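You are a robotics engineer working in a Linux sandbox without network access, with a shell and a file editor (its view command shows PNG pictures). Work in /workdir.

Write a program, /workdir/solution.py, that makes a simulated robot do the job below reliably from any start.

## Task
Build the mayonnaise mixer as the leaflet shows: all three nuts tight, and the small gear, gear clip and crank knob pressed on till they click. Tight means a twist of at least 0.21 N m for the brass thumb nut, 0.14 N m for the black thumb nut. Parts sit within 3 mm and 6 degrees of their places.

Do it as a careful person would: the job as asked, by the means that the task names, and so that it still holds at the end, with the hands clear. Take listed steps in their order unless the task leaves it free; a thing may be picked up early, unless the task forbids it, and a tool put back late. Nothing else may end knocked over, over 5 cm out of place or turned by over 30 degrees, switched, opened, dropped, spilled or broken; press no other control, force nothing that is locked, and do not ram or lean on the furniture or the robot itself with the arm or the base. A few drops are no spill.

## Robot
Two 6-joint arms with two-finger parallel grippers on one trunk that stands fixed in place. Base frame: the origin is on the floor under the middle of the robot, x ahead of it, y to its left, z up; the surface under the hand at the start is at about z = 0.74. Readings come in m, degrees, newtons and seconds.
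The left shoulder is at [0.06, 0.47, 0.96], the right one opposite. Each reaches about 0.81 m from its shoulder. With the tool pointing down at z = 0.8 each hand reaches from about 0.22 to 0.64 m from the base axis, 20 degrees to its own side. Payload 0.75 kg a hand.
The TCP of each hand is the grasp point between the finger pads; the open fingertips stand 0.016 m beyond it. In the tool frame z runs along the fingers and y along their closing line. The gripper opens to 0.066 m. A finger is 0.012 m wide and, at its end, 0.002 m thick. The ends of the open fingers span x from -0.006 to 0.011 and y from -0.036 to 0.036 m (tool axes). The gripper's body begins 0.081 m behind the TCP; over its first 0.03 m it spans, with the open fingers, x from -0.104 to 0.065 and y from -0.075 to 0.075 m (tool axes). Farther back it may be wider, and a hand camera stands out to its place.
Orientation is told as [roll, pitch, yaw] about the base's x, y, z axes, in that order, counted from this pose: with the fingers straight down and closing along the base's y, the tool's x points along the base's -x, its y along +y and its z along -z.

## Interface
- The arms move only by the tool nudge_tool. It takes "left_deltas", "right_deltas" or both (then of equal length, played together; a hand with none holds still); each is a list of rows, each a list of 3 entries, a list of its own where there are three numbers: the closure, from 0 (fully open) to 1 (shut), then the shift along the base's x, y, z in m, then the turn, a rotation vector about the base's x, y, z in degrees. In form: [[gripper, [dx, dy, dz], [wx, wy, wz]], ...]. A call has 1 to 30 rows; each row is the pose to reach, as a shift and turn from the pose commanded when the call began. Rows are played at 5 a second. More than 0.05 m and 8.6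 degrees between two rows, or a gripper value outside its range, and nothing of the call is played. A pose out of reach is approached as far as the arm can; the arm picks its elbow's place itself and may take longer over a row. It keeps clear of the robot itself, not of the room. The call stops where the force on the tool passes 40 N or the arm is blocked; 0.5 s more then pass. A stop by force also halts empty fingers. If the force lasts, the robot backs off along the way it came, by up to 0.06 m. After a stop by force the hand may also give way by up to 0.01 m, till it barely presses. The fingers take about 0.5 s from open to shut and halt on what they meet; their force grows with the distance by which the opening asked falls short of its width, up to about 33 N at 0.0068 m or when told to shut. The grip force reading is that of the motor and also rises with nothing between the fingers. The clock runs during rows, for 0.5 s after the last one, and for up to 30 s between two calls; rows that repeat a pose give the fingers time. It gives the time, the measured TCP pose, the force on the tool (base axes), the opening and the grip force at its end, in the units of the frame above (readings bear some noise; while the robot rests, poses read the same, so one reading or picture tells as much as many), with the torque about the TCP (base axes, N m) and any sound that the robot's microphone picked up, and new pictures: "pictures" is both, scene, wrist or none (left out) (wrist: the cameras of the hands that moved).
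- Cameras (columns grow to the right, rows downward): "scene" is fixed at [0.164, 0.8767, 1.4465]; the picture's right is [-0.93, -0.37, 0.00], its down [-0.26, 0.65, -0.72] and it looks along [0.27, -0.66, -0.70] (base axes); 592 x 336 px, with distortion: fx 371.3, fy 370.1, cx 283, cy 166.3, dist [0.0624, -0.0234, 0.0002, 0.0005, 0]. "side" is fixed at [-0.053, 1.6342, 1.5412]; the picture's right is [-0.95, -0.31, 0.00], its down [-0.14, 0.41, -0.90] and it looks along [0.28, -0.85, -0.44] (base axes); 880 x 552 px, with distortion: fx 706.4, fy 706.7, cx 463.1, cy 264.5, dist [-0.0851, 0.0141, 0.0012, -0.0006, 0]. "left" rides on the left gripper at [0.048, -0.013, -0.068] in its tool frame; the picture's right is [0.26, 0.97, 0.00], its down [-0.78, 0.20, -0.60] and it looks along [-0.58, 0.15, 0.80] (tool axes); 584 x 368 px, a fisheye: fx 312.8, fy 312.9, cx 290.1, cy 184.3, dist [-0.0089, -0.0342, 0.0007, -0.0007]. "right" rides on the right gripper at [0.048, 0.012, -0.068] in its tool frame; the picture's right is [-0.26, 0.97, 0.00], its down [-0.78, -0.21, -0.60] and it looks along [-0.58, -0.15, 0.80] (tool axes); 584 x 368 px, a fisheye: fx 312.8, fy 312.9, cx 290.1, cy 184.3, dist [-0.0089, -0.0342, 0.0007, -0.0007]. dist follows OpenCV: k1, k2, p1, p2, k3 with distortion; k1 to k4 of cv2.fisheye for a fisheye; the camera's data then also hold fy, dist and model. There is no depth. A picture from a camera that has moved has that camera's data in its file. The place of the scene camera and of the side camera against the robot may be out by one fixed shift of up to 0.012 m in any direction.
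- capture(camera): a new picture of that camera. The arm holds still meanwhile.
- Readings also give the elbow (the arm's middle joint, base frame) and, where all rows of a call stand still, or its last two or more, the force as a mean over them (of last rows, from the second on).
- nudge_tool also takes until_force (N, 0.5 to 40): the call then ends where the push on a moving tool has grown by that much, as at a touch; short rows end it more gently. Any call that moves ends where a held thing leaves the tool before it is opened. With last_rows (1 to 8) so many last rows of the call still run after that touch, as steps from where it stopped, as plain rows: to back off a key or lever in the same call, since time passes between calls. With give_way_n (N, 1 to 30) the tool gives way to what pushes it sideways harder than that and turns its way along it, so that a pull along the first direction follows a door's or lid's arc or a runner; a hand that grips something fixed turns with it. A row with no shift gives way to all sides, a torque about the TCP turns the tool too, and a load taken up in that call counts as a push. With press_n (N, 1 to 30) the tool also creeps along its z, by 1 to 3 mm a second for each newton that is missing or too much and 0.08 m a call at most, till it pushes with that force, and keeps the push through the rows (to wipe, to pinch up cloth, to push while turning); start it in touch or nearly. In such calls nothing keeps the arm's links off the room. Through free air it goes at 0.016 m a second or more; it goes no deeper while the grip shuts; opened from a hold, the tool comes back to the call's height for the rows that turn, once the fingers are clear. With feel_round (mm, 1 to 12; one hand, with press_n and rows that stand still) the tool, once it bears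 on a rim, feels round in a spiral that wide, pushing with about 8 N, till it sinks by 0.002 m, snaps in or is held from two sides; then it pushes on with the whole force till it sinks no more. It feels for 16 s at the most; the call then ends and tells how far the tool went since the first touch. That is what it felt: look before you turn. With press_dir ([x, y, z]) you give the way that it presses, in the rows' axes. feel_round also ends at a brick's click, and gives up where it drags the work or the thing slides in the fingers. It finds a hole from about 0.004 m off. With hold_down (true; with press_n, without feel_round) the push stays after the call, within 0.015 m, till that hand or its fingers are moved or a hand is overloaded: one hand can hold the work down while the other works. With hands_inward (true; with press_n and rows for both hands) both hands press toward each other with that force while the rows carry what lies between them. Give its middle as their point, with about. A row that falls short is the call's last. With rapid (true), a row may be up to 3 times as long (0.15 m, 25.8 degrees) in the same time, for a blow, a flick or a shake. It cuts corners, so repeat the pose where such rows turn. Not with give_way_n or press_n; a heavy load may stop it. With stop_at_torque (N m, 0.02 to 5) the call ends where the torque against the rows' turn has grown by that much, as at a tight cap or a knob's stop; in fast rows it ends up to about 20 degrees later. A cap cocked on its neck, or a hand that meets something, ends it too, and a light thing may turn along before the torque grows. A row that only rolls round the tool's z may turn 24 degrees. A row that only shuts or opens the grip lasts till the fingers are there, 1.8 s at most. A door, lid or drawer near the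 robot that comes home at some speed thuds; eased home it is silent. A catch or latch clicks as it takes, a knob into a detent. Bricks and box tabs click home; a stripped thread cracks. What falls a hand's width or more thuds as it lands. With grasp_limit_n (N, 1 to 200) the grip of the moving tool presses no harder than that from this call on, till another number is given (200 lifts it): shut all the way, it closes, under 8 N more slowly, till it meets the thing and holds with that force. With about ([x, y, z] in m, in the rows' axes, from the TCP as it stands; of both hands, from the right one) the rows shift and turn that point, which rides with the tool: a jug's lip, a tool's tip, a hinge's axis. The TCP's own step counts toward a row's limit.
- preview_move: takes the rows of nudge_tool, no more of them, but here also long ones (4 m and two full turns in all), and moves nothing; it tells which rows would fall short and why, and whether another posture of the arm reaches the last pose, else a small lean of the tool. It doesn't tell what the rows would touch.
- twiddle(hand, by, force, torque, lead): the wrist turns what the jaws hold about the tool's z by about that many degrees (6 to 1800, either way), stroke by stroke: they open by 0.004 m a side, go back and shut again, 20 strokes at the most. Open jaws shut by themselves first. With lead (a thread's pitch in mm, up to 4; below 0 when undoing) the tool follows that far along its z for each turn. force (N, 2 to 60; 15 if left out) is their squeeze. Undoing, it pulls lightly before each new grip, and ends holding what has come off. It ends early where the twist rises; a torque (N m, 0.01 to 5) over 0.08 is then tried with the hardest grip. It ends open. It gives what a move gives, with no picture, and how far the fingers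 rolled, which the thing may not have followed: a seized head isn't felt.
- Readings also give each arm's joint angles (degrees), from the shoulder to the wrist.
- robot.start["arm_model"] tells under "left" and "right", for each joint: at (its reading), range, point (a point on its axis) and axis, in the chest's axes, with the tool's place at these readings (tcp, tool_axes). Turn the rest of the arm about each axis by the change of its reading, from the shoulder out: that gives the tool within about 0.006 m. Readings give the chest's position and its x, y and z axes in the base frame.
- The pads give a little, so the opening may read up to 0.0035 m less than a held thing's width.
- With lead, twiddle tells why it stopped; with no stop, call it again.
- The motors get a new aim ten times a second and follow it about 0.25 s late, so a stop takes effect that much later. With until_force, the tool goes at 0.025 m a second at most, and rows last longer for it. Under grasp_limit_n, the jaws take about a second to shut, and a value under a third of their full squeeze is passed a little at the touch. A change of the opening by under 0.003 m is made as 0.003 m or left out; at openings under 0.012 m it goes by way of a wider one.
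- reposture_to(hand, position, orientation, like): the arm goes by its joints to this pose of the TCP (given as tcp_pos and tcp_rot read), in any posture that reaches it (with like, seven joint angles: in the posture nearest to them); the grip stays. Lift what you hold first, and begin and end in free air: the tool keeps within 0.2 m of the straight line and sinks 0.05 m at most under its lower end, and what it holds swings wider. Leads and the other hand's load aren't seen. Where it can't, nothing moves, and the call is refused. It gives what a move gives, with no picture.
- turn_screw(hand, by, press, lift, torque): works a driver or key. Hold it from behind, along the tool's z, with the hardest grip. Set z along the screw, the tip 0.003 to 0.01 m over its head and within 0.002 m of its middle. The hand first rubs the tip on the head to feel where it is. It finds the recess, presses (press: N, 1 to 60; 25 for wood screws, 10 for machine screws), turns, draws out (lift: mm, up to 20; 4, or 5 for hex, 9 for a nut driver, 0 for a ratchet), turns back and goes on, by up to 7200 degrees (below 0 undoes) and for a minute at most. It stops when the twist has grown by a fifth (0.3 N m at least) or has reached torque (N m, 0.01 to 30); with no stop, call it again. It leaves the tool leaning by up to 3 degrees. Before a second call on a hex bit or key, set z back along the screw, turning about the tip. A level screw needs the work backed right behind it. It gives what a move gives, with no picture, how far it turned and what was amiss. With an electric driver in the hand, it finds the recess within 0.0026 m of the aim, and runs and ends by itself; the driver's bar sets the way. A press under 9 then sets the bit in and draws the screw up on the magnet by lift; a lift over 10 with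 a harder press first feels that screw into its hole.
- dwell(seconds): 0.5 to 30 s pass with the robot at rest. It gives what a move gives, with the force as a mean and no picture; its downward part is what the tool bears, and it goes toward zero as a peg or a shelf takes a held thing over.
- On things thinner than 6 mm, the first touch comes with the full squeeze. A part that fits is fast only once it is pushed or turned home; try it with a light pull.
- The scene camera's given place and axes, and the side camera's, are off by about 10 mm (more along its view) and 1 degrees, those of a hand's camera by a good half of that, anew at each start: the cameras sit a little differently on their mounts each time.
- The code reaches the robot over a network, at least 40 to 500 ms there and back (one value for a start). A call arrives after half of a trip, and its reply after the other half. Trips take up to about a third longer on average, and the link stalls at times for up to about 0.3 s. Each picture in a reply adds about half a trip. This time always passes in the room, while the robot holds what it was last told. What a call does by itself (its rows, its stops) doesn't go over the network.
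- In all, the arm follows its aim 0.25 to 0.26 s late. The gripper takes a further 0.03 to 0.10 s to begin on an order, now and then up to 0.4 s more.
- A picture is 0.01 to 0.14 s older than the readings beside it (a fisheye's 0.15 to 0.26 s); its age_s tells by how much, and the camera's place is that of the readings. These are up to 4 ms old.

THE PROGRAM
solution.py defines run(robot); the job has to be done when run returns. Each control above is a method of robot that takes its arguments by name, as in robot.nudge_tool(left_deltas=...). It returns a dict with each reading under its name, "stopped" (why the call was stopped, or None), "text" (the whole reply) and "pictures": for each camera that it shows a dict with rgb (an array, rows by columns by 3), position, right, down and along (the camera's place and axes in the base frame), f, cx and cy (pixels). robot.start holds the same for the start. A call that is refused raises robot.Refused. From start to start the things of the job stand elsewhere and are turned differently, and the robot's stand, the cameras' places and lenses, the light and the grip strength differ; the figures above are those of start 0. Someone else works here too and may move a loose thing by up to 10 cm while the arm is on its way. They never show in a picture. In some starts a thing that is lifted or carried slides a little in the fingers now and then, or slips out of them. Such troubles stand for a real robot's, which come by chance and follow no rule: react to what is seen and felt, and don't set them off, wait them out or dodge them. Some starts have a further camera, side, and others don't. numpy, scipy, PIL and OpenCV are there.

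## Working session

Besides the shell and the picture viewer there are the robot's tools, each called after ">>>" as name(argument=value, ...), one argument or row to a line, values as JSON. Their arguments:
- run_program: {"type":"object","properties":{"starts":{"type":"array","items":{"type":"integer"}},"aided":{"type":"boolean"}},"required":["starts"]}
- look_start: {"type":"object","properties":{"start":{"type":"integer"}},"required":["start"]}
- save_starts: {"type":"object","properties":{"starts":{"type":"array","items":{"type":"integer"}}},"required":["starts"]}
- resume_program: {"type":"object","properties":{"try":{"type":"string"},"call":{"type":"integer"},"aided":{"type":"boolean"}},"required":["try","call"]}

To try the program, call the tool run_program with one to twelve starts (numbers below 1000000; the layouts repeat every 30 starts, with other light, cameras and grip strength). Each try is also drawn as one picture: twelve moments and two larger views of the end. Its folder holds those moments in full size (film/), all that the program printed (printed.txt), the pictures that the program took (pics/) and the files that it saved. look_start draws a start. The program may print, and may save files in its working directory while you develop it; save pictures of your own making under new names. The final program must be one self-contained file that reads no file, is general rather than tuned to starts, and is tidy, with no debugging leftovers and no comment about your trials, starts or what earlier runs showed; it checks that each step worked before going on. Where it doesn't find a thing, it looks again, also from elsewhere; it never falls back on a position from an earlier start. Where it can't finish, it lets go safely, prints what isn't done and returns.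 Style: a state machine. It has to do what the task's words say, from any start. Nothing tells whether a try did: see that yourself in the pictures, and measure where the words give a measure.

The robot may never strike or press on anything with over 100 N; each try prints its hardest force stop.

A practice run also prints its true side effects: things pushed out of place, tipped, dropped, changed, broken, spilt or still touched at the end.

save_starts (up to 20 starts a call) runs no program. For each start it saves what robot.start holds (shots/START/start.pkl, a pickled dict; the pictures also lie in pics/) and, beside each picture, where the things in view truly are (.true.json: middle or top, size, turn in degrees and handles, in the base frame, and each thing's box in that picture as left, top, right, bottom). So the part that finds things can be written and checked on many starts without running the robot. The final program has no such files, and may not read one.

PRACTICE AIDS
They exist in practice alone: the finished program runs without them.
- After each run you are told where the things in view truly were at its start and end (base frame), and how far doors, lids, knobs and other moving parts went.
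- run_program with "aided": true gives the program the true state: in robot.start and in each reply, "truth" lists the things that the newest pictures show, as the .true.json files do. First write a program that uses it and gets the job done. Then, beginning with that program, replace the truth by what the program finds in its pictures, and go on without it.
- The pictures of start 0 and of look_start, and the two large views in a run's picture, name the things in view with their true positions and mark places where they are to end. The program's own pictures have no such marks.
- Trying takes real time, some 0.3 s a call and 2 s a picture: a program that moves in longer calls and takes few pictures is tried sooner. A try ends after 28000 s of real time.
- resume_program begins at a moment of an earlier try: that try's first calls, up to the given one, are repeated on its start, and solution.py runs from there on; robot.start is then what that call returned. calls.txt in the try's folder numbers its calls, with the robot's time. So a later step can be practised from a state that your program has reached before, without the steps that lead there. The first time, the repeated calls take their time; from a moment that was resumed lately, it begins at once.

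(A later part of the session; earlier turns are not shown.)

```bash
cd /workdir && cat src/40_arm.py src/50_planning.py
```

```text
# ----------------------------------------------------------------------------
# The arms: kinematics, their errors as the pictures show them, and moves that allow for the joints' friction.
# ----------------------------------------------------------------------------
SIDE = {'left': 1, 'right': -1}
UPPER_ARM, FOREARM, HAND, CRANK = np.hypot(300, 60), 300.0, 200.0, np.degrees(np.arctan2(60, 300))
FLANGE = spin(1, 90)
LOWEST, HIGHEST = np.array([-120, -80, 27, -165, 14, -170]), np.array([120, 66, 160, 165, 122, 170])
PLAY = np.array([0.29, 0.07, 0.18, 0.12, 0.13, 0.25])    # how far a joint trails its command,
DRAG = np.array([0, 0.08, 0.057, 0, 0, 0])    # and how much further for the weight that it bears
SAG = np.array([0, 0.145, 0.096, 0.3, 0.3, 0])
STIFFNESS = np.array([1.6, 5.3, 4.3, 1.5, 1.6, 0.54])    # N m for each degree


def joint_frames(q):
    """The frames after each of the six joints, and the tool's, from the shoulder."""
    frames = [spin(2, q[..., 0])]
    frames.append(frames[-1] @ spin(1, q[..., 1] + CRANK))
    frames.append(frames[-1] @ shift(z=UPPER_ARM) @ spin(1, q[..., 2] - CRANK - 90))
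    frames.append(frames[-1] @ shift(x=FOREARM) @ spin(0, q[..., 3]))
    frames.append(frames[-1] @ spin(1, q[..., 4]))
    frames.append(frames[-1] @ spin(0, q[..., 5]))
    return frames + [frames[-1] @ shift(x=HAND) @ FLANGE]


def joints_for(T):
    """The joint angles for tool poses told from the shoulder. Out of reach, the elbow comes out straight."""
    way = apply(T, -HAND * Z)
    far = np.clip(np.linalg.norm(way, axis=-1), 50, UPPER_ARM + FOREARM - 1e-6)
    bend = 180 - np.degrees(np.arccos((UPPER_ARM ** 2 + FOREARM ** 2 - far ** 2) / (2 * UPPER_ARM * FOREARM)))
    lift = np.degrees(np.arccos((UPPER_ARM ** 2 + far ** 2 - FOREARM ** 2) / (2 * UPPER_ARM * far)))
    arm = [heading(way), angle(way, Z) - lift - CRANK, bend + CRANK]
    M = inv(spin(2, arm[0]) @ spin(1, arm[1] + arm[2] - 90)) @ T @ inv(FLANGE)
    wrist = [np.arctan2(M[..., 1, 0], -M[..., 2, 0]), np.arccos(np.clip(M[..., 0, 0], -1, 1)), np.arctan2(M[..., 0, 1], M[..., 0, 2])]
    return np.stack(arm + [np.degrees(a) for a in wrist], -1)


def jacobian(q, point=(0, 0, 0)):
    """For a degree of each joint: the shift of a point that rides with the tool, and the turn."""
    frames = np.array(joint_frames(q))
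    axes = frames[np.arange(6), :3, (2, 1, 1, 0, 1, 0)]
    return np.column_stack([np.radians(np.cross(axes, apply(frames[6], point) - frames[:6, :3, 3])), axes]).T


def command_for(q, side):
    """The command that brings the joints to q from that side."""
    lever = jacobian(q, (0, 0, -160))[2]
    return q + SAG * lever + side * (PLAY + DRAG * np.abs(lever))


class Hand:
    def __init__(self, robot, name, origin):
        self.robot, self.name = robot, name
        self.shoulder = 1000 * (np.array(robot.start['chest position']) + robot.start['arm_model'][name]['point'][1])
        self.clicks = 0    # how many have been heard
        self.read(robot.start)
        self.told_mount = inv(pose(self.shoulder) @ joint_frames(self.reading)[-1]) @ View(robot.start['pictures'][name]).pose
        # The shoulder's place, the joints' offsets, and the shift and turn of the camera on its mount.
        self.expected = np.r_[self.shoulder - origin, np.zeros(12)]
        self.doubt = np.array([25, 25, 15, 2, 2, 2, 3, 3, 3, 5, 5, 5, 0.5, 0.5, 0.5])
        self.errors = self.expected.copy()
        self.sightings = []
        self.side = np.zeros(6)    # the way that each joint last went
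        self.lead = command_for(self.joints, self.side) - self.joints    # how far its command is ahead of it
        self.closure = 0.0
        self.load = None    # the shape in the fingers, and its pose in the tool frame
        self.cast = np.zeros(2)

    def read(self, reply):
        self.reply = reply
        axes = Rotation.from_euler('xyz', reply[self.name + '_tcp_rot'], degrees=True).as_matrix() @ np.diag([-1, 1, -1])
        T = pose(1000 * np.array(reply[self.name + '_tcp_pos']) - self.shoulder, axes)
        sign = -SIDE[self.name]
        q = np.delete(reply[self.name + '_joint angles'], 2) * (sign, 1, 1, sign, 1, sign)
        J = jacobian(q)
        self.reading = q + np.linalg.solve(J.T @ J + np.eye(6), J.T @ twist(T, joint_frames(q)[-1]))
        self.opening, self.squeeze = 1000 * reply[self.name + '_opening'], reply[self.name + '_grasp_force']
        self.clicks += any(word in str(reply.get('heard')) for word in ('snap', 'click'))

    @property
    def joints(self):
        return self.reading + self.errors[3:9]

    @property
    def mount(self):
        return pose(self.errors[9:12]) @ turn(self.errors[12:], self.told_mount[:3, 3]) @ self.told_mount

    @property
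    def tool(self):
        return self.tool_at(self.joints)

    def tool_at(self, q):
        return pose(self.errors[:3]) @ joint_frames(q)[-1]

    def joints_for(self, T):
        return joints_for(pose(-self.errors[:3]) @ T)

    def margin(self, q):
        """How many degrees the joints have to spare; below zero where the arm can't take that posture."""
        q = q - self.errors[3:9] * (1, 1, 0, 1, 1, 1)
        spare = np.minimum(q - LOWEST, HIGHEST - q)
        spare[..., 2] -= max(self.errors[5], 0)
        return spare.min(-1)

    def learn(self):
        """Finds the errors that best explain where the camera was seen to be."""
        trust = np.ones(len(self.sightings))
        for _ in range(4):
            normal = np.diag(self.doubt ** -2.0)
            pull = normal @ (self.expected - self.errors)
            for k, (reading, camera, spread) in enumerate(self.sightings):
                q, mount = reading + self.errors[3:9], self.mount
                tool = self.tool_at(q)
                J = np.column_stack([np.eye(6, 3), jacobian(q, mount[:3, 3]), np.kron(np.eye(2), tool[:3, :3])])
                miss, weight = twist(camera, tool @ mount), np.linalg.inv(spread)
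                normal += trust[k] * J.T @ weight @ J
                pull += trust[k] * J.T @ weight @ miss
                trust[k] = 1 / (1 + miss @ weight @ miss / 25) if _ else 1
            self.errors = self.errors + np.linalg.solve(normal, pull)

    def follow(self, path, rest=0, push=0.0, touching=False, **options):
        """Goes through the joint angles of the path, leading each joint by its play and by the push. In free air,
        where the arm comes to rest tells how far off its command is. Gives the last reply."""
        begin = here = self.joints
        side, aims = self.side, [here + self.lead]
        for q, extra in zip(path, np.broadcast_to(push, np.shape(path))):
            goes = np.abs(q - here) > 0.04
            here, side = np.where(goes, q, here), np.where(goes, np.sign(q - here), side)
            aims.append(command_for(here, side) + extra)
        poses = list(joint_frames(np.array(aims) - self.errors[3:9])[-1])
        rows = poses[:1]
        for A, B in zip(poses, poses[1:]):
            count = int(np.ceil(max(np.divide(gap(A, B), (49, 8.4))) / (3 if options.get('rapid') else 1) + 1e-9))
            rows += [blend(A, B, (k + 1) / count) for k in range(count)]
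        rows += rows[-1:] * rest
        while len(rows) > 1:
            last = len(rows) <= 31
            count = len(rows) - 1 if last else min(30, len(rows) - 5)
            self.nudge([twist(T, rows[0]) for T in rows[1:count + 1]], **{k: v for k, v in options.items() if last or k != 'pictures'})
            if self.reply['stopped'] or self.fell_short:
                self.forget_command()
                return self.reply
            rows = rows[count:]
        trust = 0.0 if touching else 0.6 if np.abs(here - begin).max() < 8 else 1.0
        self.side, self.lead = side, aims[-1] + trust * (command_for(self.joints, side) - aims[-1]) - self.joints
        return self.reply

    def forget_command(self):
        self.side = np.zeros(6)
        self.lead = command_for(self.joints, self.side) - self.joints

    def nudge(self, steps, **options):
        rows = [[self.closure, [float(a) / 1000 for a in step[:3]], [float(a) for a in step[3:]]] for step in steps]
        before = self.reading
        self.read(self.robot.nudge_tool(**{self.name + '_deltas': rows}, **options))
        self.lead = self.lead + before - self.reading
        return self.reply

    @property
    def fell_short(self):
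        return any('out of reach' in key for key in self.reply)

    def set_opening(self, width):
        self.closure = float(np.clip(1 - width / FULL_OPENING, 0, 1))

    def swing_through(self, corners, speed=1.0, **options):
        """Goes by the joints through these postures, starting and ending gently."""
        corners = np.array([self.joints, *corners])
        fine = np.concatenate([np.linspace(a, b, 12, endpoint=False) for a, b in zip(corners, corners[1:])] + [corners[-1:]])
        poses = self.tool_at(fine)
        steps = twist(poses[1:], poses[:-1])
        cost = np.maximum(np.linalg.norm(steps[:, :3], axis=1) / 38, np.linalg.norm(steps[:, 3:], axis=1) / 7.5) / speed
        done = np.r_[0, np.cumsum(cost + 1e-6)]
        pace = np.ones(int(np.ceil(done[-1] + 1.2)))
        pace[[0, -1]] = 0.4
        marks = np.cumsum(pace) / pace.sum() * done[-1]
        return self.follow(np.column_stack([np.interp(marks, done, joint) for joint in fine.T]), **options)

    def straight_to(self, T, step=12.0, **options):
        begin = self.tool
        count = int(np.ceil(max(np.divide(gap(begin, T), (step, 4))) + 1e-9))
        return self.follow(self.joints_for(np.array([blend(begin, T, (k + 1) / count) for k in range(count)])), **options)

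    def wrist_step(self, point, aside, roll=(0, 0, 0)):
        """The joints' steps that shift a point of the tool a little sideways, by the light wrist joints mostly."""
        weights = np.array([1, 1, 0.3, 0.4, 0.4, 1.5])
        J = weights[:, None] * jacobian(self.joints, point)
        goal = weights * np.concatenate([aside, np.broadcast_to(roll, np.shape(aside))], -1)
        return goal @ J @ np.linalg.inv(J.T @ J + np.diag([300, 3000, 600, 0.1, 0.1, 0.1]))

    def steer(self, T, point, step=3.0, **options):
        """Takes a point of the tool to where the pose T has it. The wrist makes up for a small miss sideways."""
        miss = twist(T @ pose(point), self.tool @ pose(point))
        if norm(miss[:2]) > 3.5 or norm(miss[3:]) > 2:
            return self.straight_to(T, step, **options)
        aside = self.wrist_step(point, miss[:3] * (1, 1, 0), miss[3:])
        fall = miss[2] - jacobian(self.joints, point)[2] @ aside
        shares = np.linspace(0, 1, 2 + int(abs(fall) / step))[1:]
        return self.follow(self.joints_for(shift(z=shares * fall * (abs(fall) > 0.7)) @ self.tool) + aside, **options)

    def settle(self, T, point, within=0.7, tries=3, height=1.8):
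        """Steers till the point is that near its place, sideways and in height."""
        for _ in range(tries):
            miss = apply(T, point) - apply(self.tool, point)
            if norm(miss[:2]) < within and abs(miss[2]) < height:
                break
            self.steer(shift(z=-miss[2] * (abs(miss[2]) < height)) @ T, point)

    def pushing(self, force, point):
        """How far the joints' commands have to lead for a point of the tool to push with that force."""
        return np.degrees(force @ jacobian(self.joints, point)[:3]) / 1000 / STIFFNESS

    def view(self):
        """The hand camera's picture where the hand is, with the camera's true pose."""
        if self.name not in self.reply.get('pictures', ()):
            self.reply = {**self.reply, 'pictures': self.robot.capture(camera=self.name)['pictures']}
        view = View(self.reply['pictures'][self.name])
        view.hand, view.pose, view.cast = self, self.tool @ self.mount, self.cast
        view.blockers = [(finger_shape(self.opening), inv(self.mount))]
        if self.load:
            view.blockers.append((self.load[0], inv(self.mount) @ self.load[1]))
        return view


# ----------------------------------------------------------------------------
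# Planning: clearance, ways through free air, and places to look from.
# ----------------------------------------------------------------------------
GAZE = unit([0, -0.24, 1])    # where a thing is best seen in a hand camera: just beyond the fingertips
STANDOFF = 42.0    # how far behind its grip the tool takes a last look
LIFT = 32.0    # how far a part is lifted off its ground


class Trouble(Exception):
    """A step can't be done the way it was tried."""


def distances(points, obstacles, far):
    """How far each point is from the (shape, pose) obstacles, up to a limit."""
    free = np.full(len(points), float(far))
    x, y, z = points.T.copy()
    for shape, T in obstacles if len(points) else ():
        skin = apply(T, shape.skin)
        low, high = skin.min(0) - far, skin.max(0) + far
        near = np.flatnonzero((z < high[2]) & (y > low[1]) & (y < high[1]) & (x > low[0]) & (x < high[0]))
        if len(near):
            free[near] = np.minimum(free[near], shape.distance(apply(inv(T), points[near])))
    return free


def clearance(poses, points, obstacles, far=60.0):
    """For each pose of the points: how far they stay from the obstacles, beyond the room that they need."""
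    free = distances(apply(poses, points[:, :3]).reshape(-1, 3), obstacles, far)
    return (free.reshape(len(poses), len(points)) - points[:, 3]).min(1)


def moving_points(hand):
    points = gripper_points(max(hand.opening, FULL_OPENING * (1 - hand.closure)))
    if hand.load:
        points = np.vstack([points, np.pad(apply(hand.load[1], hand.load[0].skin), ((0, 0), (0, 1)))])
    return points


def routes(hand, q):
    """Ways to a posture as lists of postures, the plainest first: in ever higher arches, and then with runs along
    the tool at the ends."""
    ends = np.array([hand.joints, q])
    for runs in ((0, 0), (0, 60), (60, 0), (60, 60), (110, 110)):
        begin, end = backed = np.where(np.array(runs)[:, None], hand.joints_for(hand.tool_at(ends) @ shift(z=-np.array(runs))), ends)
        if not any(runs) or np.abs(backed - ends).max() < 60 and hand.margin(backed).min() > min(hand.margin(ends).min() - 1, 0):
            for rise in (0, 6, 12, 20, 30, 42):
                arch = [a + 0.04 * (b - a) - (0, rise, 0, 0, 0, 0) for a, b in ((begin, end), (end, begin)) if rise]
                yield [begin] * bool(runs[0]) + arch + [end] * bool(runs[1]) + [q]


def travel(hand, q, obstacles, room=20.0, **options):
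    """Goes to a posture through free air."""
    points, best = moving_points(hand), (-np.inf,)
    for k, corners in enumerate(routes(hand, q)):
        fine = np.concatenate([np.linspace(a, b, 2 + int(np.abs(b - a).max() / 2.5)) for a, b in zip([hand.joints] + corners, corners)])
        poses = hand.tool_at(fine)
        free = clearance(poses, points, obstacles)
        need = np.minimum.reduce([np.full(len(fine), room)] + [
            free[end] - 2 + 0.25 * np.linalg.norm(poses[:, :3, 3] - poses[end, :3, 3], axis=1) for end in (0, -1)])
        best = max(best, (min((free - need).min(), 0) - 0.1 * k, free.min() - min(free[0], free[-1], 0), corners), key=lambda way: way[0])
        if best[0] > -0.1 * (k + 1):
            break
    note('route', k, best[0], best[1], free[0], free[-1]) if k > 5 else 0
    if best[1] < -6:
        raise Trouble(f'there is no free way for the {hand.name} arm')
    reply = hand.swing_through(best[2], **options)
    if reply['stopped'] or hand.fell_short:
        raise Trouble(f'the {hand.name} arm did not get through ({reply["stopped"] or "out of reach"})')
    return reply


def lookouts(hand, point, distance, obstacles, room=15.0):
    """The postures from which the hand's camera sees the point: joints, and the direction from point to camera."""
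    way, lean, roll = grid(np.arange(0, 360, 30), np.arange(5, 66, 10), np.arange(0, 360, 20))
    frames = pose(point) @ spin(2, way) @ spin(1, lean) @ shift(z=distance)
    tools = frames @ spin(2, roll) @ swing(GAZE, -Z) @ inv(hand.mount)
    q = hand.joints_for(tools)
    ok = hand.margin(q) > 3
    ok[ok] = clearance(tools[ok], moving_points(hand), obstacles) > room
    return q[ok], frames[ok, :3, 2]


def effort(hand, q, begin=None):
    """About the seconds that it takes to get to each posture."""
    return np.linalg.norm((q - (hand.joints if begin is None else begin)) * (1.3, 1.3, 1, 0.8, 0.8, 0.8), axis=-1) / 37


def look_from(hand, q, obstacles):
    travel(hand, q, obstacles, rest=2, pictures='wrist')
    return hand.view()


def access(hand, tools, opening, rise, obstacles, care=1.0):
    """For each tool pose, what it costs to come and go there: with open fingers along the tool, and from above.
    A stretched arm moves less exactly, which counts as much as the care."""
    stations = np.stack([tools @ shift(z=-back) for back in (0, 10, 24, STANDOFF)] + [shift(z=rise) @ tools], 1)
    q = hand.joints_for(stations)
    spare = hand.margin(q).min(1)
    cost = np.where((spare > 0) & (np.ptp(q, axis=1).max(1) < 50), 3 / (2 + np.abs(spare)), np.inf)
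    points, free = gripper_points(opening), np.full(len(tools), np.inf)
    for k in range(4):
        ok = np.isfinite(cost)
        free[ok] = np.minimum(free[ok], clearance(stations[ok, k], points, obstacles, 14.0) - 0.5 * k)
        cost[free < 0.3] = np.inf
    stretch = (np.maximum(70 - q[:, 0, 2], 0) / 26) ** 2
    return cost + 3 / (0.7 + np.clip(free, 0, 4)) + (q[:, 0, 3] / 150) ** 2 + (q[:, 0, 5] / 300) ** 2 + care * stretch


def grip_costs(hand, grips, poses, rise, obstacles, care=1.0):
    """The cost of access for each grip (rows) with the part at each pose (columns)."""
    tools = poses @ np.array([grip.pose for grip in grips])[:, None]
    openings = np.array([grip.opening for grip in grips])
    costs = np.zeros(tools.shape[:2])
    for opening in set(openings):
        rows = openings == opening
        costs[rows] = access(hand, tools[rows].reshape(-1, 4, 4), opening, rise, obstacles, care).reshape(-1, len(poses))
    return costs


@dataclass
class Hold:
    """A hand's grip on a part, and the pose of the part that suits it best out of several."""
    cost: float
    hand: Hand
    grip: Grip
    pose: np.ndarray


def holds(hands, part, poses, rise, obstacles, care=1.0, extra=0.0):
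    """A hold for each hand and grip."""
    return [Hold(grip.cost / 2 + row.min(), hand, grip, poses[row.argmin()]) for hand in hands
            for grip, row in zip(part.grips, grip_costs(hand, part.grips, poses, rise, obstacles, care) + extra)]


def choice_of(options):
    """The best holds, no two of them with the same hand and lean."""
    kept = {}
    for hold in sorted(options, key=lambda hold: hold.cost):
        if np.isfinite(hold.cost):
            kept.setdefault((hold.hand, hold.grip.lean), hold)
    return list(kept.values())[:14]


def resting_poses(part, tilt, things):
    """Poses at that tilt on free spots of the tray. Those of one row differ only by a turn about the part's axis."""
    spots = np.column_stack(grid(np.arange(-155, 120, 12), np.arange(-380, 381, 12), [8]))
    reach = np.linalg.norm(apply(spin(1, tilt), part.shape.skin - part.middle)[:, :2], axis=1).max()
    spots = spots[(distances(spots, things, reach + 20) > reach + 12) & (off_tray(spots) < -reach - 3)] * (1, 1, 0)
    lying = spin(1, tilt) @ pose(-part.middle)
    lying = shift(z=-apply(lying, part.shape.skin)[:, 2].min()) @ lying
    ways, twins = (np.arange(0, 360, 30), (0, 180)) if tilt else ([0], np.arange(0, 360, 15))
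    return (pose(spots[::1 + len(spots) // 36])[:, None] @ spin(2, ways) @ lying).reshape(-1, 1, 4, 4) @ spin(2, twins)


def plan_stopover(part, takes, gives, things, obstacles):
    """Where to put the part down so that it can be taken anew for one of the holds that give it to its place:
    the cost in all, the hold that takes it now, and its pose there."""
    def costs_at(poses, hold):
        costs = grip_costs(hold.hand, [hold.grip], poses.reshape(-1, 4, 4), LIFT, obstacles, 0.5)
        return hold.cost + hold.grip.cost / 2 + costs.reshape(poses.shape[:2])
    best, takes = (np.inf, None, None), choice_of(takes)
    for tilt in part.rests:
        poses = resting_poses(part, tilt, things)
        if len(poses) and takes and (tilt <= 90 or best[1] is None):
            onward = np.min([costs_at(poses, hold).min(1) for hold in choice_of(gives)] + [np.full(len(poses), 30)], 0)
            costs = np.array([costs_at(poses, hold) for hold in takes]) + onward[:, None]
            k, row, twin = np.unravel_index(costs.argmin(), costs.shape)
            best = min(best, (costs.min(), takes[k], poses[row, twin]), key=lambda plan: plan[0])
    return best
```

```bash
cd /workdir && cat src/60_calibration.py src/65_finding.py
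```

```text
# ----------------------------------------------------------------------------
# Finding the mixer, and measuring the arms against it.
# ----------------------------------------------------------------------------
TABLE_HEIGHT = 740.0
SIGHTING_NOISE = np.diag(np.square([0.3, 0.3, 0.3, 0.06, 0.06, 0.06]))


def teal_middle(view, height):
    """The middle of the largest teal patch, taken to lie at that height."""
    r, g, b = np.moveaxis(view.smooth, 2, 0)
    teal = (g > 1.35 * r + 8) & (b > 1.25 * r + 6) & (b < 1.25 * g) & (g < 1.45 * b)
    count, labels, stats, _ = cv2.connectedComponentsWithStats(cv2.morphologyEx(teal.astype(np.uint8), cv2.MORPH_OPEN, np.ones((3, 3))))
    if count < 2 or stats[1:, 4].max() < 150:
        return None
    largest = view.at_height(np.argwhere(labels == 1 + stats[1:, 4].argmax())[:, ::-1], height)
    points = view.at_height(np.argwhere(labels > 0)[:, ::-1], height)
    points = points[np.linalg.norm(points - np.median(largest, 0), axis=1) < 190]
    return np.percentile(points, (4, 96), axis=0).mean(0)


def find_mixer(robot):
    """The mixer's origin in the robot's frame, roughly."""
    for camera in ('scene', 'side', 'left', 'right'):
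        if camera in robot.start['pictures']:
            view = View(robot.start['pictures'][camera])
            middle = teal_middle(view, TABLE_HEIGHT - TABLE_TOP + BASE_TOP)
            if middle is not None:
                guess = pose(middle - (20, 0, BASE_TOP))
                found = slide_shape(view, FIXTURE, guess, 35)[1]
                return view.at_height(view.project(found[:3, 3]), guess[2, 3])
    raise Trouble('the mixer base is nowhere to be seen')


def measure_fingers(hand, view, wide):
    """The camera's mount as the fingers' edges show it, and the score of the fit."""
    placed, blockers = view.pose, view.blockers
    view.pose, view.blockers = hand.told_mount, []
    shape, known = blockers[0][0], hand.told_mount @ inv(hand.mount)
    starts = [known] + (list(shift(*grid((-7, 0, 7), (-7, 0, 7)))) if wide else [])
    fit = max((fit_shape([view], shape, np.eye(4), [5, 5, 5, 0.5, 0.5, 0.5], 14 if wide else 5, start=T) for T in starts),
              key=lambda f: f.score)
    view.pose, view.blockers = placed, blockers
    return fit.score, twist(inv(fit.pose) @ hand.told_mount, hand.told_mount)


def sight_mixer(hand, view, shape, others=(), wide=False):
    """Fits the fixed shape to the picture and tells the hand where its camera was. False if it isn't seen."""
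    eye, tool = view.pose[:3, 3], hand.tool
    doubt = [30, 30, 30, 8, 8, 8] if wide else [3, 3, 3, 1, 1, 1]
    fit = fit_shape([view], shape, np.eye(4), doubt, 10 if wide else 4, others, pivot=eye)
    if wide and fit.score < 0.55:
        matches = [slide_shape(view, shape, turn(roll * tool[:3, 2] + pitch * tool[:3, 1], tool[:3, 3]), 75)
                   for roll, pitch in zip(*grid(range(-12, 13, 3), (-4, 0, 4)))]
        fits = [fit_shape([view], shape, T, doubt, 10, pivot=eye) for _, T in sorted(matches, key=lambda m: -m[0])[:4]]
        fit = max(fits + [fit], key=lambda f: f.score)
    note('sight', fit.score, fit.count, twist(inv(fit.pose) @ view.pose, view.pose))
    if fit.score < 0.4 or fit.count < 80:
        return False
    hand.sightings.append((hand.reading, inv(fit.pose) @ view.pose, 4 * fit.spread + SIGHTING_NOISE))
    hand.learn()
    view.pose = inv(fit.pose) @ view.pose
    return True


def calibrate(hand, obstacles):
    """Looks at the base from postures that tell most about the arm's errors."""
    hand.sightings = []
    q = np.vstack([lookouts(hand, (10, 30 * SIDE[hand.name], 40), distance, obstacles, 38)[0] for distance in (230, 300, 380)])
    q = q[clearance(shift(z=-35) @ hand.tool_at(q), moving_points(hand), obstacles) > 34]
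    q = q[::1 + len(q) // 400]
    slopes = np.array([np.column_stack([np.eye(6, 3), jacobian(a, hand.mount[:3, 3]), np.kron(np.eye(2), hand.tool_at(a)[:3, :3])]) for a in q])
    news = np.swapaxes(slopes, 1, 2) @ np.linalg.inv(2 * SIGHTING_NOISE) @ slopes
    known, fingers = np.diag(hand.doubt ** -2.0), []
    for _ in range(18):
        gain = np.linalg.slogdet(known + news)[1]
        choice = np.argmax(gain - 0.45 * effort(hand, q))
        view = look_from(hand, q[choice], obstacles)
        fingers.append(measure_fingers(hand, view, wide=sum(score > 0.7 for score, _ in fingers) < 2))
        best = max(score for score, _ in fingers)
        if best > 0.55:
            hand.expected[9:] = np.median([error for score, error in fingers if score > best - 0.15], 0)
            hand.doubt[9:] = (0.4, 0.4, 0.4, 0.3, 0.3, 0.3)
            hand.learn()
        view = hand.view()
        if sight_mixer(hand, view, FIXTURE, wide=True):
            known = known + news[choice]
        note(hand.name, 'calibration', len(hand.sightings), fingers[-1][0], hand.errors)
        q, news = np.delete(q, choice, 0), np.delete(news, choice, 0)
        if len(hand.sightings) >= 10:
            return
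    raise Trouble(f'the {hand.name} camera did not find the base often enough')


def park(hand, obstacles):
    travel(hand, np.array([-15.0 * SIDE[hand.name], -35, 105, 0, 95, 0]), obstacles)


# ----------------------------------------------------------------------------
# Finding the parts: their colours tell where to try, and their edges how they lie.
# ----------------------------------------------------------------------------
CLOTH_TINT, TRAY_TINT = (0.42, -0.68), (0.22, -0.13)
DARK_PARTS = ('needle', 'clip', 'black nut')


def off_tray(at):
    return np.maximum(np.abs(at[..., 0] + 20) - 150, np.abs(at[..., 1]) - 400)


def base_among(others):
    return [pair for pair in others if pair[0] is BASE]


def on_base(at, others):
    """Which points are over the base, which is one of the (shape, pose) pairs."""
    return distances(at.reshape(-1, 3) * (1, 1, 0) + Z, base_among(others), 1.0).reshape(at.shape[:-1]) < 0


def ground_at(at, others=(), margin=0.0):
    """The height of the surface under a point."""
    return np.select([off_tray(at) > -margin, ~on_base(at, others), at[..., 2] < POST_TOP], [TABLE_TOP, 0.0, BASE_TOP], DECK_TOP)


def grounds(part, at, others):
    """The heights of the surfaces that the part may rest on about there. The deck has blocks under it."""
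    return set(ground_at(at + 20 * np.array([X, Y, -X, -Y]), others)) | ({BLOCK_TOP} if part.name == 'deck' else set())


def above_ground(part, T, others):
    """How far the part is above what is under it. On the mixer it may rest at any height."""
    skin = apply(T, part.shape.skin)
    if on_base(skin, others).any() and skin[:, 2].min() > BASE_TOP - 3:
        return 0.0
    height = (skin[:, 2] - ground_at(skin, margin=3.0)).min()
    return min(height, height - BLOCK_TOP * (part.name == 'deck'), key=abs)


def rested(part, T, others):
    """The pose set right where it is all but upright, or all but on its ground."""
    if angle(T[:3, 2], Z) < 4:
        T = swing(T[:3, 2], Z, apply(T, part.middle)) @ T
    height = above_ground(part, T, others)
    return shift(z=-height) @ T if -5 < height < 2 else T


def tint_of(colours, cast):
    logs = np.log(colours + 6.0)
    return logs[..., ::2] - logs[..., 1:2] - cast


def likeness(tints, tint):
    """From 0 to 1. A colour may be paler or deeper than told, but its hue has to fit. Grey may be bluish."""
    off, depth = tints - tint, norm(tint)
    if tint == GREY:
        off = off - 0.7 * np.minimum(off @ unit(TRAY_TINT), 0)[..., None] * unit(TRAY_TINT)
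    along = off @ unit(tint)
    return np.exp(-0.5 * ((along / (0.055 + 0.3 * depth)) ** 2 + ((off ** 2).sum(-1) - along ** 2) / (0.055 + 0.07 * depth) ** 2))


def in_sight(view, points, others=()):
    ok = view.inside(view.project(points))
    ok[ok] = ~hidden_in(view, points[ok], others)
    return ok


def stands_out(colours, white):
    """From 0 to 1: how much darker the colours are than the white round them."""
    return 1 - np.exp(-(np.maximum(np.log((white[..., 1] + 6) / (colours[..., 1] + 6)), 0) / 0.55) ** 2)


def colour_cast(views):
    """The tint that the white table has in these pictures."""
    spots = np.column_stack(grid(np.arange(-200, 160, 10), np.arange(-560, 560, 10), [TABLE_TOP]))
    spots = spots[off_tray(spots) > 15]
    colours = np.concatenate([view.sample(view.project(spots)[None])[0][in_sight(view, spots)] for view in views])
    return np.median(tint_of(colours, 0), 0)


class Chart:
    """What several pictures show at each spot at some height over the surfaces that are under a level."""
    STEP = 2.5

    def __init__(self, views, low, high, others, level=0.0, height=9.0):
        self.views, self.raised = views, height > 20
        self.spots = np.stack(np.meshgrid(*(np.arange(a, b, self.STEP) for a, b in zip(low, high)), [level], indexing='ij'), -1)[:, :, 0]
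        self.spots[..., 2] = ground_at(self.spots, others) + height
        self.layers = []
        for view in views:
            way = view.pose[:3, 3] - self.spots
            weight = (250 * way[..., 2] / (way ** 2).sum(-1)) ** 4
            seen = np.linalg.norm(way[..., :2], axis=-1) < 1.1 * way[..., 2]
            seen[seen] = in_sight(view, self.spots[seen], base_among(others))
            small = view.reduced(0.5)
            around = cv2.morphologyEx(small.smooth, cv2.MORPH_CLOSE, cv2.getStructuringElement(cv2.MORPH_ELLIPSE, (17, 17)))
            here, around = (small.sample(small.project(self.spots), image)[seen] for image in (small.smooth, around))
            on_tray = off_tray(self.spots - way * self.spots[..., 2:] / way[..., 2:])[seen] < -3
            self.layers.append((seen, weight[seen], tint_of(here, view.cast), np.maximum(stands_out(here, around), on_tray)))

    def share(self, tint):
        """For each spot, the share of the pictures that have that tint there. The bare table doesn't count as grey."""
        total, weights = np.zeros(self.spots.shape[:2]), np.full(self.spots.shape[:2], 0.03)
        for seen, weight, tints, not_table in self.layers:
            total[seen] += weight * likeness(tints, tint) * (not_table if tint == GREY else 1)
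            weights[seen] += weight
        return total / weights

    def free(self, others, margin=4):
        """The spots that none of the (shape, pose) pairs covers."""
        spots = self.spots.reshape(-1, 3)
        return np.all([distances(spots + up * Z, others, margin + 1) > margin for up in (-5, 7)], 0).reshape(self.spots.shape[:2])

    def blobs(self, part, count, others):
        """The spots that look most like the part's top. Shadows are grey too, so a grey spot has to stand out
        on all sides."""
        inner, outer = (np.linalg.norm((points - part.middle)[:, :2], axis=1) for points in (part.core, part.shape.skin))
        inner, outer = inner.min() - 3, outer.max()
        steps = np.arange(-int(outer / self.STEP) - 5, int(outer / self.STEP) + 6) * self.STEP
        offsets = np.stack(np.meshgrid(steps, steps), -1)
        out = np.abs(np.linalg.norm(offsets, axis=-1) - (inner + outer) / 2) - (outer - inner) / 2
        sectors = [(out > 4) & (out < 12) & (np.abs(wrap(heading(offsets) - way)) < 25) for way in range(0, 360, 30)]
        share = self.share(part.tint) * self.free(others)
        on, *beside = (cv2.filter2D(share, -1, area / area.sum()) for area in [out < 0] + sectors)
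        heat = on - 0.8 * (np.max(beside, 0) if part.tint == GREY else np.mean(beside, 0))
        peaks = (heat == cv2.dilate(heat, np.ones((len(steps) * 2 // 3,) * 2))) & (heat > max(0.01, 0.15 * heat.max()))
        return self.spots[peaks][np.argsort(-heat[peaks])[:count]]

    def outlines(self, part, count, others):
        """The spots where the outline of a part without a colour of its own matches best."""
        spots = self.spots[12::24, 12::24][self.free(others)[12::24, 12::24]]
        matches = [max(search_near(self.views, part, at, 32, others, (0,)), key=lambda match: match[0]) for at in spots]
        return [apply(T, part.middle) for _, T in sorted(matches, key=lambda match: -match[0])[:count]]

    def cloth(self, others):
        """The heap of cloth as a list of (shape, pose) pairs, empty if there is none."""
        cloth = (self.share(CLOTH_TINT) > 0.3) & self.free(others, 12)
        count, labels, stats, _ = cv2.connectedComponentsWithStats(cv2.morphologyEx(cloth.astype(np.uint8), cv2.MORPH_CLOSE, np.ones((5, 5))))
        if count < 2 or stats[1:, 4].max() * self.STEP ** 2 < 5000:
            return []
        spots = self.spots[labels == 1 + stats[1:, 4].argmax()]
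        rim = spots[(spots @ spin(2, np.arange(0, 360, 20))[:, :3, 0].T).argmax(0)] - spots.mean(0)
        return upright(Shape().hull(spots.mean(0) + np.vstack([0.95 * rim - 9 * Z, 0.85 * rim + 15 * Z, 0.5 * rim + 55 * Z])))


def attitudes(part, tilts, period):
    """The turns that the part may rest in, so close together that its outline moves by a few millimetres."""
    phases = np.arange(0, period, min(period / 3, 5)) if period else [0]
    return [spin(2, way) @ spin(1, tilt) @ spin(2, phase - way) for tilt in tilts for phase in phases
            for way in np.linspace(0, 360, max(1, int(np.sin(np.radians(tilt)) * part.size * 0.6)), endpoint=False)]


def best_views(views, at, size, others, count=2):
    """The pictures that show most of what is round a spot, and from nearest."""
    points = at + size * np.column_stack(grid(*[(-0.5, 0, 0.5)] * 2, (0, 0.3)))
    worth = [in_sight(view, points, others).mean() ** 2 / norm(view.pose[:3, 3] - at) ** 2 for view in views]
    return [views[k] for k in np.argsort(worth)[::-1][:count]]


def rough_poses(views, part, at, radius, turns, others):
    """For each turn of a part that rests near a spot: how well its outline matches at best, and its pose then."""
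    grain = 3.0 if part.size > 200 else 0.85
    coarse = [view.reduced(min(1.0, norm(view.pose[:3, 3] - at) / view.focal[0] / grain)) for view in views]
    levels, others = grounds(part, at, others), in_the_way(views, part.shape, pose(at), others)
    steps = np.linspace(-radius, radius, 2 * int(radius / grain / 1.2) + 1)
    spots = np.column_stack([*grid(at[0] + steps, at[1] + steps), np.zeros(len(steps) ** 2)])
    level = np.mean([apply(R, part.shape.edges[:, :3])[:, 2].mean() - apply(R, part.shape.skin)[:, 2].min() for R in turns[::5]])
    matches = []
    for ground in levels:
        spots[:, 2] = ground + level
        slides = [view.project(spots) - view.project(spots[len(spots) // 2]) for view in coarse]
        reaches = [int(np.abs(slide).max()) + 1 for slide in slides]
        cells = [tuple(np.round(slide + reach).astype(int).T[::-1]) for slide, reach in zip(slides, reaches)]
        for R in turns:
            lying = R @ pose(-part.middle)
            lying = shift(z=-level - apply(lying, part.shape.skin)[:, 2].min()) @ lying
            total, weight = np.zeros(len(spots)), 0.1
            for view, reach, cell in zip(coarse, reaches, cells):
                match, share = match_map(view, part.shape, pose(spots[len(spots) // 2]) @ lying, reach, others)
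                total, weight = total + share * match[cell], weight + share
            matches.append((total.max() / weight, pose(spots[total.argmax()]) @ lying))
    return matches


def refit(views, part, guess, others, off=2.0, tilt=3.0, reach=6.0):
    doubt = [off, off, off, tilt, tilt, tilt if part.period else 0.1]
    return fit_shape(views, part.shape, guess, doubt, reach, others, pivot=part.middle)


def colour_fits(views, part, T, others):
    """How much of the part at that pose has the part's colour. On the white table a dark part has to stand out."""
    points, middle, fits = apply(T, part.core), apply(T, part.middle), []
    for view in views:
        colours, around = (view.sample(view.project(p)[None])[0] for p in (points, middle + 22 * spin(2, np.arange(0, 360, 20))[:, :3, 0]))
        like = likeness(tint_of(colours, view.cast), part.tint)
        if part.name in DARK_PARTS and off_tray(middle) > 5:
            like *= stands_out(colours, np.percentile(around, 70, axis=0))
        fits += list(like[in_sight(view, points, others)])
    return float(np.mean(fits)) if fits else 0.0


def turned_to_pin(views, gear, T, others):
    """The large gear's fit, turned by whole teeth so that its pin is where the pictures show it: it has edges,
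    and its top is not red."""
    around = in_the_way(views, gear.shape, T, others) + [(Shape().tube(11.8, 10, 22).tube(4, 22, 32), T)]

    def evidence(T):
        top, total = apply(T, np.column_stack(grid(CRANK_PIN[0] + np.array([-1.5, 0, 1.5]), (-1.5, 0, 1.5), [22]))), 0.0
        for view in views:
            fit = fit_shape([view], PIN, T, [0.4] * 3 + [0.1] * 3, 2, around)
            red = np.clip(tint_of(view.sample(view.project(top)[None])[0], view.cast)[:, 0] - 0.2, 0, 0.5) * in_sight(view, top, around)
            total += (fit.score - 0.25) * fit.count / 90 - red.mean()
        return total
    poses = T @ spin(2, np.arange(0, 360, 11.25))
    return refit(views, gear, poses[np.argmax([evidence(pose) + 0.25 * (k == 0) for k, pose in enumerate(poses)])], others)


def grounded(views, part, fit, others):
    """A fit that has strayed from its ground counts less. It is also tried held to the ground, as pictures from
    straight above hardly tell the height."""
    fits, height = [fit], above_ground(part, fit.pose, others)
    if abs(height) > 3:
        T = shift(z=-height) @ fit.pose
        fits.append(fit_shape(views, part.shape, T, [3, 3, 0.1, 3, 3, 3], 6, others, pivot=part.middle, axes=T[:3, :3].T))
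    for fit in fits:
        fit.score *= np.exp(-(max(abs(above_ground(part, fit.pose, others)) - 3, 0) / 10) ** 2)
    return max(fits, key=lambda fit: fit.score)


def best_fit(views, part, matches, others, count=5):
    """Fits the best of the rough poses. Its score is then that of edges and colour together."""
    fits = []
    for _, T in sorted(matches, key=lambda match: -match[0])[:count]:
        near = best_views(views, apply(T, part.middle), 0.6 * part.size, others)
        fit = refit(near, part, T, others, 3.0, 7.0, 14.0 if part.size > 200 else 8.0)
        if part.name == 'large gear':
            fit = turned_to_pin(near, part, fit.pose, others)
        fit = grounded(near, part, fit, others)
        if part.tint:
            fit.score *= min(1.0, colour_fits(near, part, fit.pose, others) / 0.4)
        fits.append(fit)
    return max(fits, key=lambda fit: fit.score)


def search_near(views, part, at, radius, others, tilts):
    turns = attitudes(part, tilts, 11.25 if part.name == 'large gear' else part.period)
    return rough_poses(best_views(views, at, 0.6 * part.size, others), part, at, radius, turns, others)


def search_chart(chart, part, count, others, tilts):
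    """The part's likely fits in the chart, best first. The search ends once so many of them are beyond doubt."""
    fits = []
    if chart.raised:
        if part.name != 'needle':
            return fits
        tilts = (0,)
    things = [pair for pair in others if pair[0] not in STANDS]
    for at in chart.blobs(part, 8, things) if part.tint else chart.outlines(part, 5, things):
        matches = search_near(chart.views, part, at, min(8 + 0.2 * part.size, 45), others, tilts)
        if part.size > 140:
            matches = search_near(chart.views, part, apply(max(matches, key=lambda match: match[0])[1], part.middle), 10, others, tilts)
        fits = apart(fits + [best_fit(chart.views, part, matches, others)], part)
        if part.tint != GREY and sum(fit.score > 0.45 for fit in fits) >= count:
            break
    return fits


def apart(fits, part):
    """The fits from best to worst, without those that overlap a better one."""
    kept = []
    for fit in sorted(fits, key=lambda fit: -fit.score):
        if not overlaps(part, fit.pose, [(part.shape, other.pose) for other in kept]):
            kept.append(fit)
    return kept


def overlaps(part, T, others):
    return (distances(apply(T, part.core), others, 1.0) < -0.5).mean() > 0.15


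def find_leaflet(views):
    """The leaflet's pose, or None if it isn't behind the tray."""
    spots = np.column_stack(grid((195, 245, 295), np.arange(-300, 40, 50), [30]))
    matches = [match for at in spots for match in rough_poses(best_views(views, at, 100, ()), LEAFLET, at, 28, spin(2, np.arange(-20, 21, 4)), ())]
    fit = best_fit(views, LEAFLET, matches, ())
    note('leaflet', fit.score, fit.pose[:3, 3], heading(fit.pose[:3, 0]))
    return fit.pose if fit.score > 0.3 else None
```

```bash
cd /workdir && cat src/70_handling.py
```

```text
# ----------------------------------------------------------------------------
# What a hand does with a part.
# ----------------------------------------------------------------------------
THIN = 3.5    # the opening doesn't tell whether a thing thinner than this is held


def work_fingers(hand, width, **options):
    hand.set_opening(width)
    return hand.nudge([np.zeros(6)], **options)


def go_straight(hand, T, step=12.0, **options):
    reply = hand.straight_to(T, step, **options)
    if reply['stopped'] or hand.fell_short:
        raise Trouble(f'the {hand.name} hand did not get through ({reply["stopped"] or "out of reach"})')
    return reply


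def squared(held, grip):
    """The pose of a part in the tool frame once the pads have centred it and set it square."""
    touch = apply(held, grip.touch)
    closing = held[:3, :3] @ grip.pose[:3, 1]
    return shift(y=-touch[1]) @ swing(closing, Y, touch) @ held


def holding(hand, grip):
    return hand.closure == 1 and abs(hand.opening - grip.width + 1.2) < 2.2


def grasp(hand, part, grip, T, obstacles, hiders):
    """Takes a last look at a part that is about at that pose, and shuts the fingers on it. Gives its pose as seen."""
    hand.set_opening(grip.opening)
    view = look_from(hand, hand.joints_for(T @ grip.pose @ shift(z=-STANDOFF)), obstacles)
    fit = refit([view], part, T, hiders, 1.5, 1.5)
    note('last look', fit.score, fit.count, twist(fit.pose @ pose(grip.touch), T @ pose(grip.touch)))
    if fit.score < 0.3:
        raise Trouble(f'the {part.name} is not before the fingers')
    tool = fit.pose @ grip.pose @ shift(z=2.0 * (grip.width < THIN))
    go_straight(hand, tool @ shift(z=-20))
    hand.settle(tool @ shift(z=-20), (0, 0, 10), 1.2, 2)
    go_straight(hand, tool, 6)
    hand.settle(tool, (0, 0, 10), 1.5, 2)
    work_fingers(hand, 0)
    note('gripped', hand.opening, grip.width, twist(np.eye(4), inv(hand.tool) @ tool), hand.squeeze)
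    if not holding(hand, grip):
        raise Trouble(f'the fingers missed the {part.name}')
    return fit.pose


def drag(hand, point, step):
    """Slides what the fingers hold at that point over its ground, bit by bit and with no more force than it takes.
    Gives the shift that it has made."""
    begin, gone, force = hand.tool, np.zeros(3), 6.0
    for _ in range(30):
        if (step - gone) @ unit(step) < 2 or force > 26 or hand.reply['stopped']:
            break
        way, before = unit(step - gone), gone
        hand.follow(hand.joints_for(pose(gone + way * [[2], [4]]) @ begin), push=hand.pushing(force * way, point), touching=True)
        gone = (apply(hand.tool, point) - apply(begin, point)) * (1, 1, 0)
        note('drag', force, gone, twist(hand.tool, begin)[2:], hand.opening, hand.reply[hand.name + '_contact_force'], [t['centre'] + [t['yaw'], t['tilt']] for t in LOG.truth.get('gear deck', [])])
        force += np.interp((gone - before) @ way, (1, 3, 5, 9), (2, 0, 0, -2))
    ease(hand)
    return (apply(hand.tool, point) - apply(begin, point)) * (1, 1, 0)


def measure_load(hand, part, grip):
    """Finds where the part is in the fingers; it may have slid or swung between the pads."""
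    view, held = hand.view(), hand.load[1]
    view.pose, view.blockers = hand.mount, view.blockers[:1]
    down, touch = -hand.tool[2, :3] * (1, 0, 1), apply(held, grip.touch)

    def fit(slide, swung):
        guess = pose(slide * down) @ turn(swung * Y, touch) @ held
        found = fit_shape([view], part.shape, guess, [1.5, 0.4, 1.5, 1.5, 4, 2], 10, pivot=grip.touch, axes=held[:3, :3].T)
        found.score -= 0.04 * bool(slide or swung)
        return found
    best = max((fit(slide, swung) for slide in (0, 3.5, 7) for swung in (0, -7, 7, -15, 15)), key=lambda found: found.score)
    note('in hand', best.score, best.count, hand.opening, twist(best.pose @ pose(grip.touch), held @ pose(grip.touch)))
    if grip.width < THIN and best.score < 0.25:
        work_fingers(hand, grip.opening)
    if not holding(hand, grip):
        raise Trouble(f'the {part.name} is not in the fingers')
    if best.score > 0.3:
        hand.load = part.shape, best.pose


def height_over(hand, goal):
    """How far the held part is above its goal."""
    return float((hand.tool @ hand.load[1])[2, 3] - goal[2, 3])


def tool_for(hand, goal, above=0.0):
    return shift(z=above) @ goal @ inv(hand.load[1])


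def bear_down(hand, goal, force, circle=0.0, **options):
    """Pushes the held part straight down from the height where it is. It goes round its goal in a widening
    spiral meanwhile if a radius is given."""
    tip = hand.load[1][:3, 3]
    miss = (goal[:3, 3] - apply(hand.tool, tip)) * (1, 1, 0)
    turns = np.linspace(0, 3, 22) if circle else np.zeros(1)
    spiral = circle * np.sqrt(turns / 3)[:, None] * spin(2, 360 * turns)[:, :3, 0]
    path = hand.joints + hand.wrist_step(tip, miss + np.vstack([[np.zeros(3)] * 2, spiral, [np.zeros(3)]]))
    hand.side[1] = 1
    ramp = np.minimum(np.arange(1, len(path) + 1) / 3, 1)[:, None]
    return hand.follow(path, push=ramp * hand.pushing(-force * Z, tip), touching=True, **options)


def slide_on(hand, goal, depth, entered):
    """Lowers the held part onto its peg or into its hole, which begins at that height over the goal. False if it
    doesn't get down to the height at which it has entered."""
    tip = hand.load[1][:3, 3]
    hand.steer(tool_for(hand, goal, depth + 3.5), tip)
    hand.settle(tool_for(hand, goal, depth + 3), tip)
    note('aimed', twist(hand.tool @ hand.load[1], goal))
    hand.steer(tool_for(hand, goal, max(depth - 4.5, -0.5)), tip, 2.0, touching=True)
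    for circle in (0, 2, 3.5, 5):
        note('entering', circle, height_over(hand, goal) - depth, twist(hand.tool @ hand.load[1], goal)[:2])
        if height_over(hand, goal) < entered or hand.reply['stopped']:
            break
        bear_down(hand, goal, 4.5, circle)
    return height_over(hand, goal) < entered


def push_home(hand, goal, within):
    """Takes a part that has entered its place down till it is that near its seat, if it can."""
    tip = hand.load[1][:3, 3]
    if height_over(hand, goal) > 3:
        along = shift(z=-height_over(hand, goal)) @ hand.tool
        hand.steer(blend(along, tool_for(hand, goal), 0.3), tip, 3.0, touching=True)
    for force, circle, near in ((3, 0, 0.8), (6, 1.5, within - 0.8), (9, 2.5, within)):
        note('seating', force, twist(hand.tool @ hand.load[1], goal))
        if height_over(hand, goal) < near:
            break
        bear_down(hand, goal, force, circle)


def press_down(hand, goal, forces, clicks):
    """Bears down harder and harder till more than so many clicks have been heard, or the fingers slide past the goal."""
    for force in forces:
        if hand.clicks > clicks or height_over(hand, goal) < -3 or hand.reply['stopped']:
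            break
        bear_down(hand, goal, force, rest=3)
        note('press', force, twist(hand.tool @ hand.load[1], goal), brief(hand.reply))
    ease(hand)
    return hand.clicks > clicks


def ease(hand):
    """Takes the push off."""
    hand.follow([hand.joints], touching=True)


def back_off(hand):
    """Leaves a place with open fingers along the tool, or with a load straight up, as far as the arm can."""
    hand.straight_to(shift(z=LIFT) @ hand.tool if hand.load else hand.tool @ shift(z=-STANDOFF), 9)


def pressing_tools(top):
    """Tool poses in which the lower corners of the fingertips touch a level top, and each one's corner in the tool frame."""
    way, lean = grid(np.arange(0, 360, 15), np.arange(-60, 61, 10))
    corners = np.column_stack([4 + 5.5 * np.sign(lean), 0 * way, 0 * way + FINGERTIP])
    return top @ spin(2, way) @ spin(1, 180 - lean) @ pose(-corners), corners


def best_stroke(hand, centre, G, opening, obstacles):
    """The best clockwise sweep about the z axis of a pose that the arm can make with the tool at G in it: its worth,
    where it begins, and how many degrees it has. A long one is good, and so is a bent elbow."""
    ways = -np.arange(0, 360, 5)
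    tools = centre @ spin(2, ways) @ G
    q = hand.joints_for(tools)
    ok = (hand.margin(q) > 2) & (q[:, 4] > 22) & (np.abs(np.roll(q, -1, 0) - q).max(1) < 16)
    ok[ok] = clearance(tools[ok], gripper_points(opening), obstacles, 14.0) > 1.5
    strokes = []
    for bend in (36, 44, 52, 60):
        fine = np.tile(ok & (q[:, 2] > bend), 2)
        lengths = [5 * max(np.argmin(fine[k:]) - 1, 0) for k in range(len(ways))]
        strokes.append((np.log(max(max(lengths) - 12, 0.1)) + bend / 22, ways[np.argmax(lengths)], max(lengths)))
    return max(strokes)


def sweep(hand, centre, G, begin, end, sink=0.0, pace=7.8, **options):
    """Turns the tool about the z axis of a pose, from one way to another, while it sinks."""
    shares = np.linspace(0, 1, 2 + int(abs(end - begin) / pace))[1:]
    return hand.follow(hand.joints_for(shift(z=-sink * shares) @ centre @ spin(2, begin + (end - begin) * shares) @ G), **options)
```

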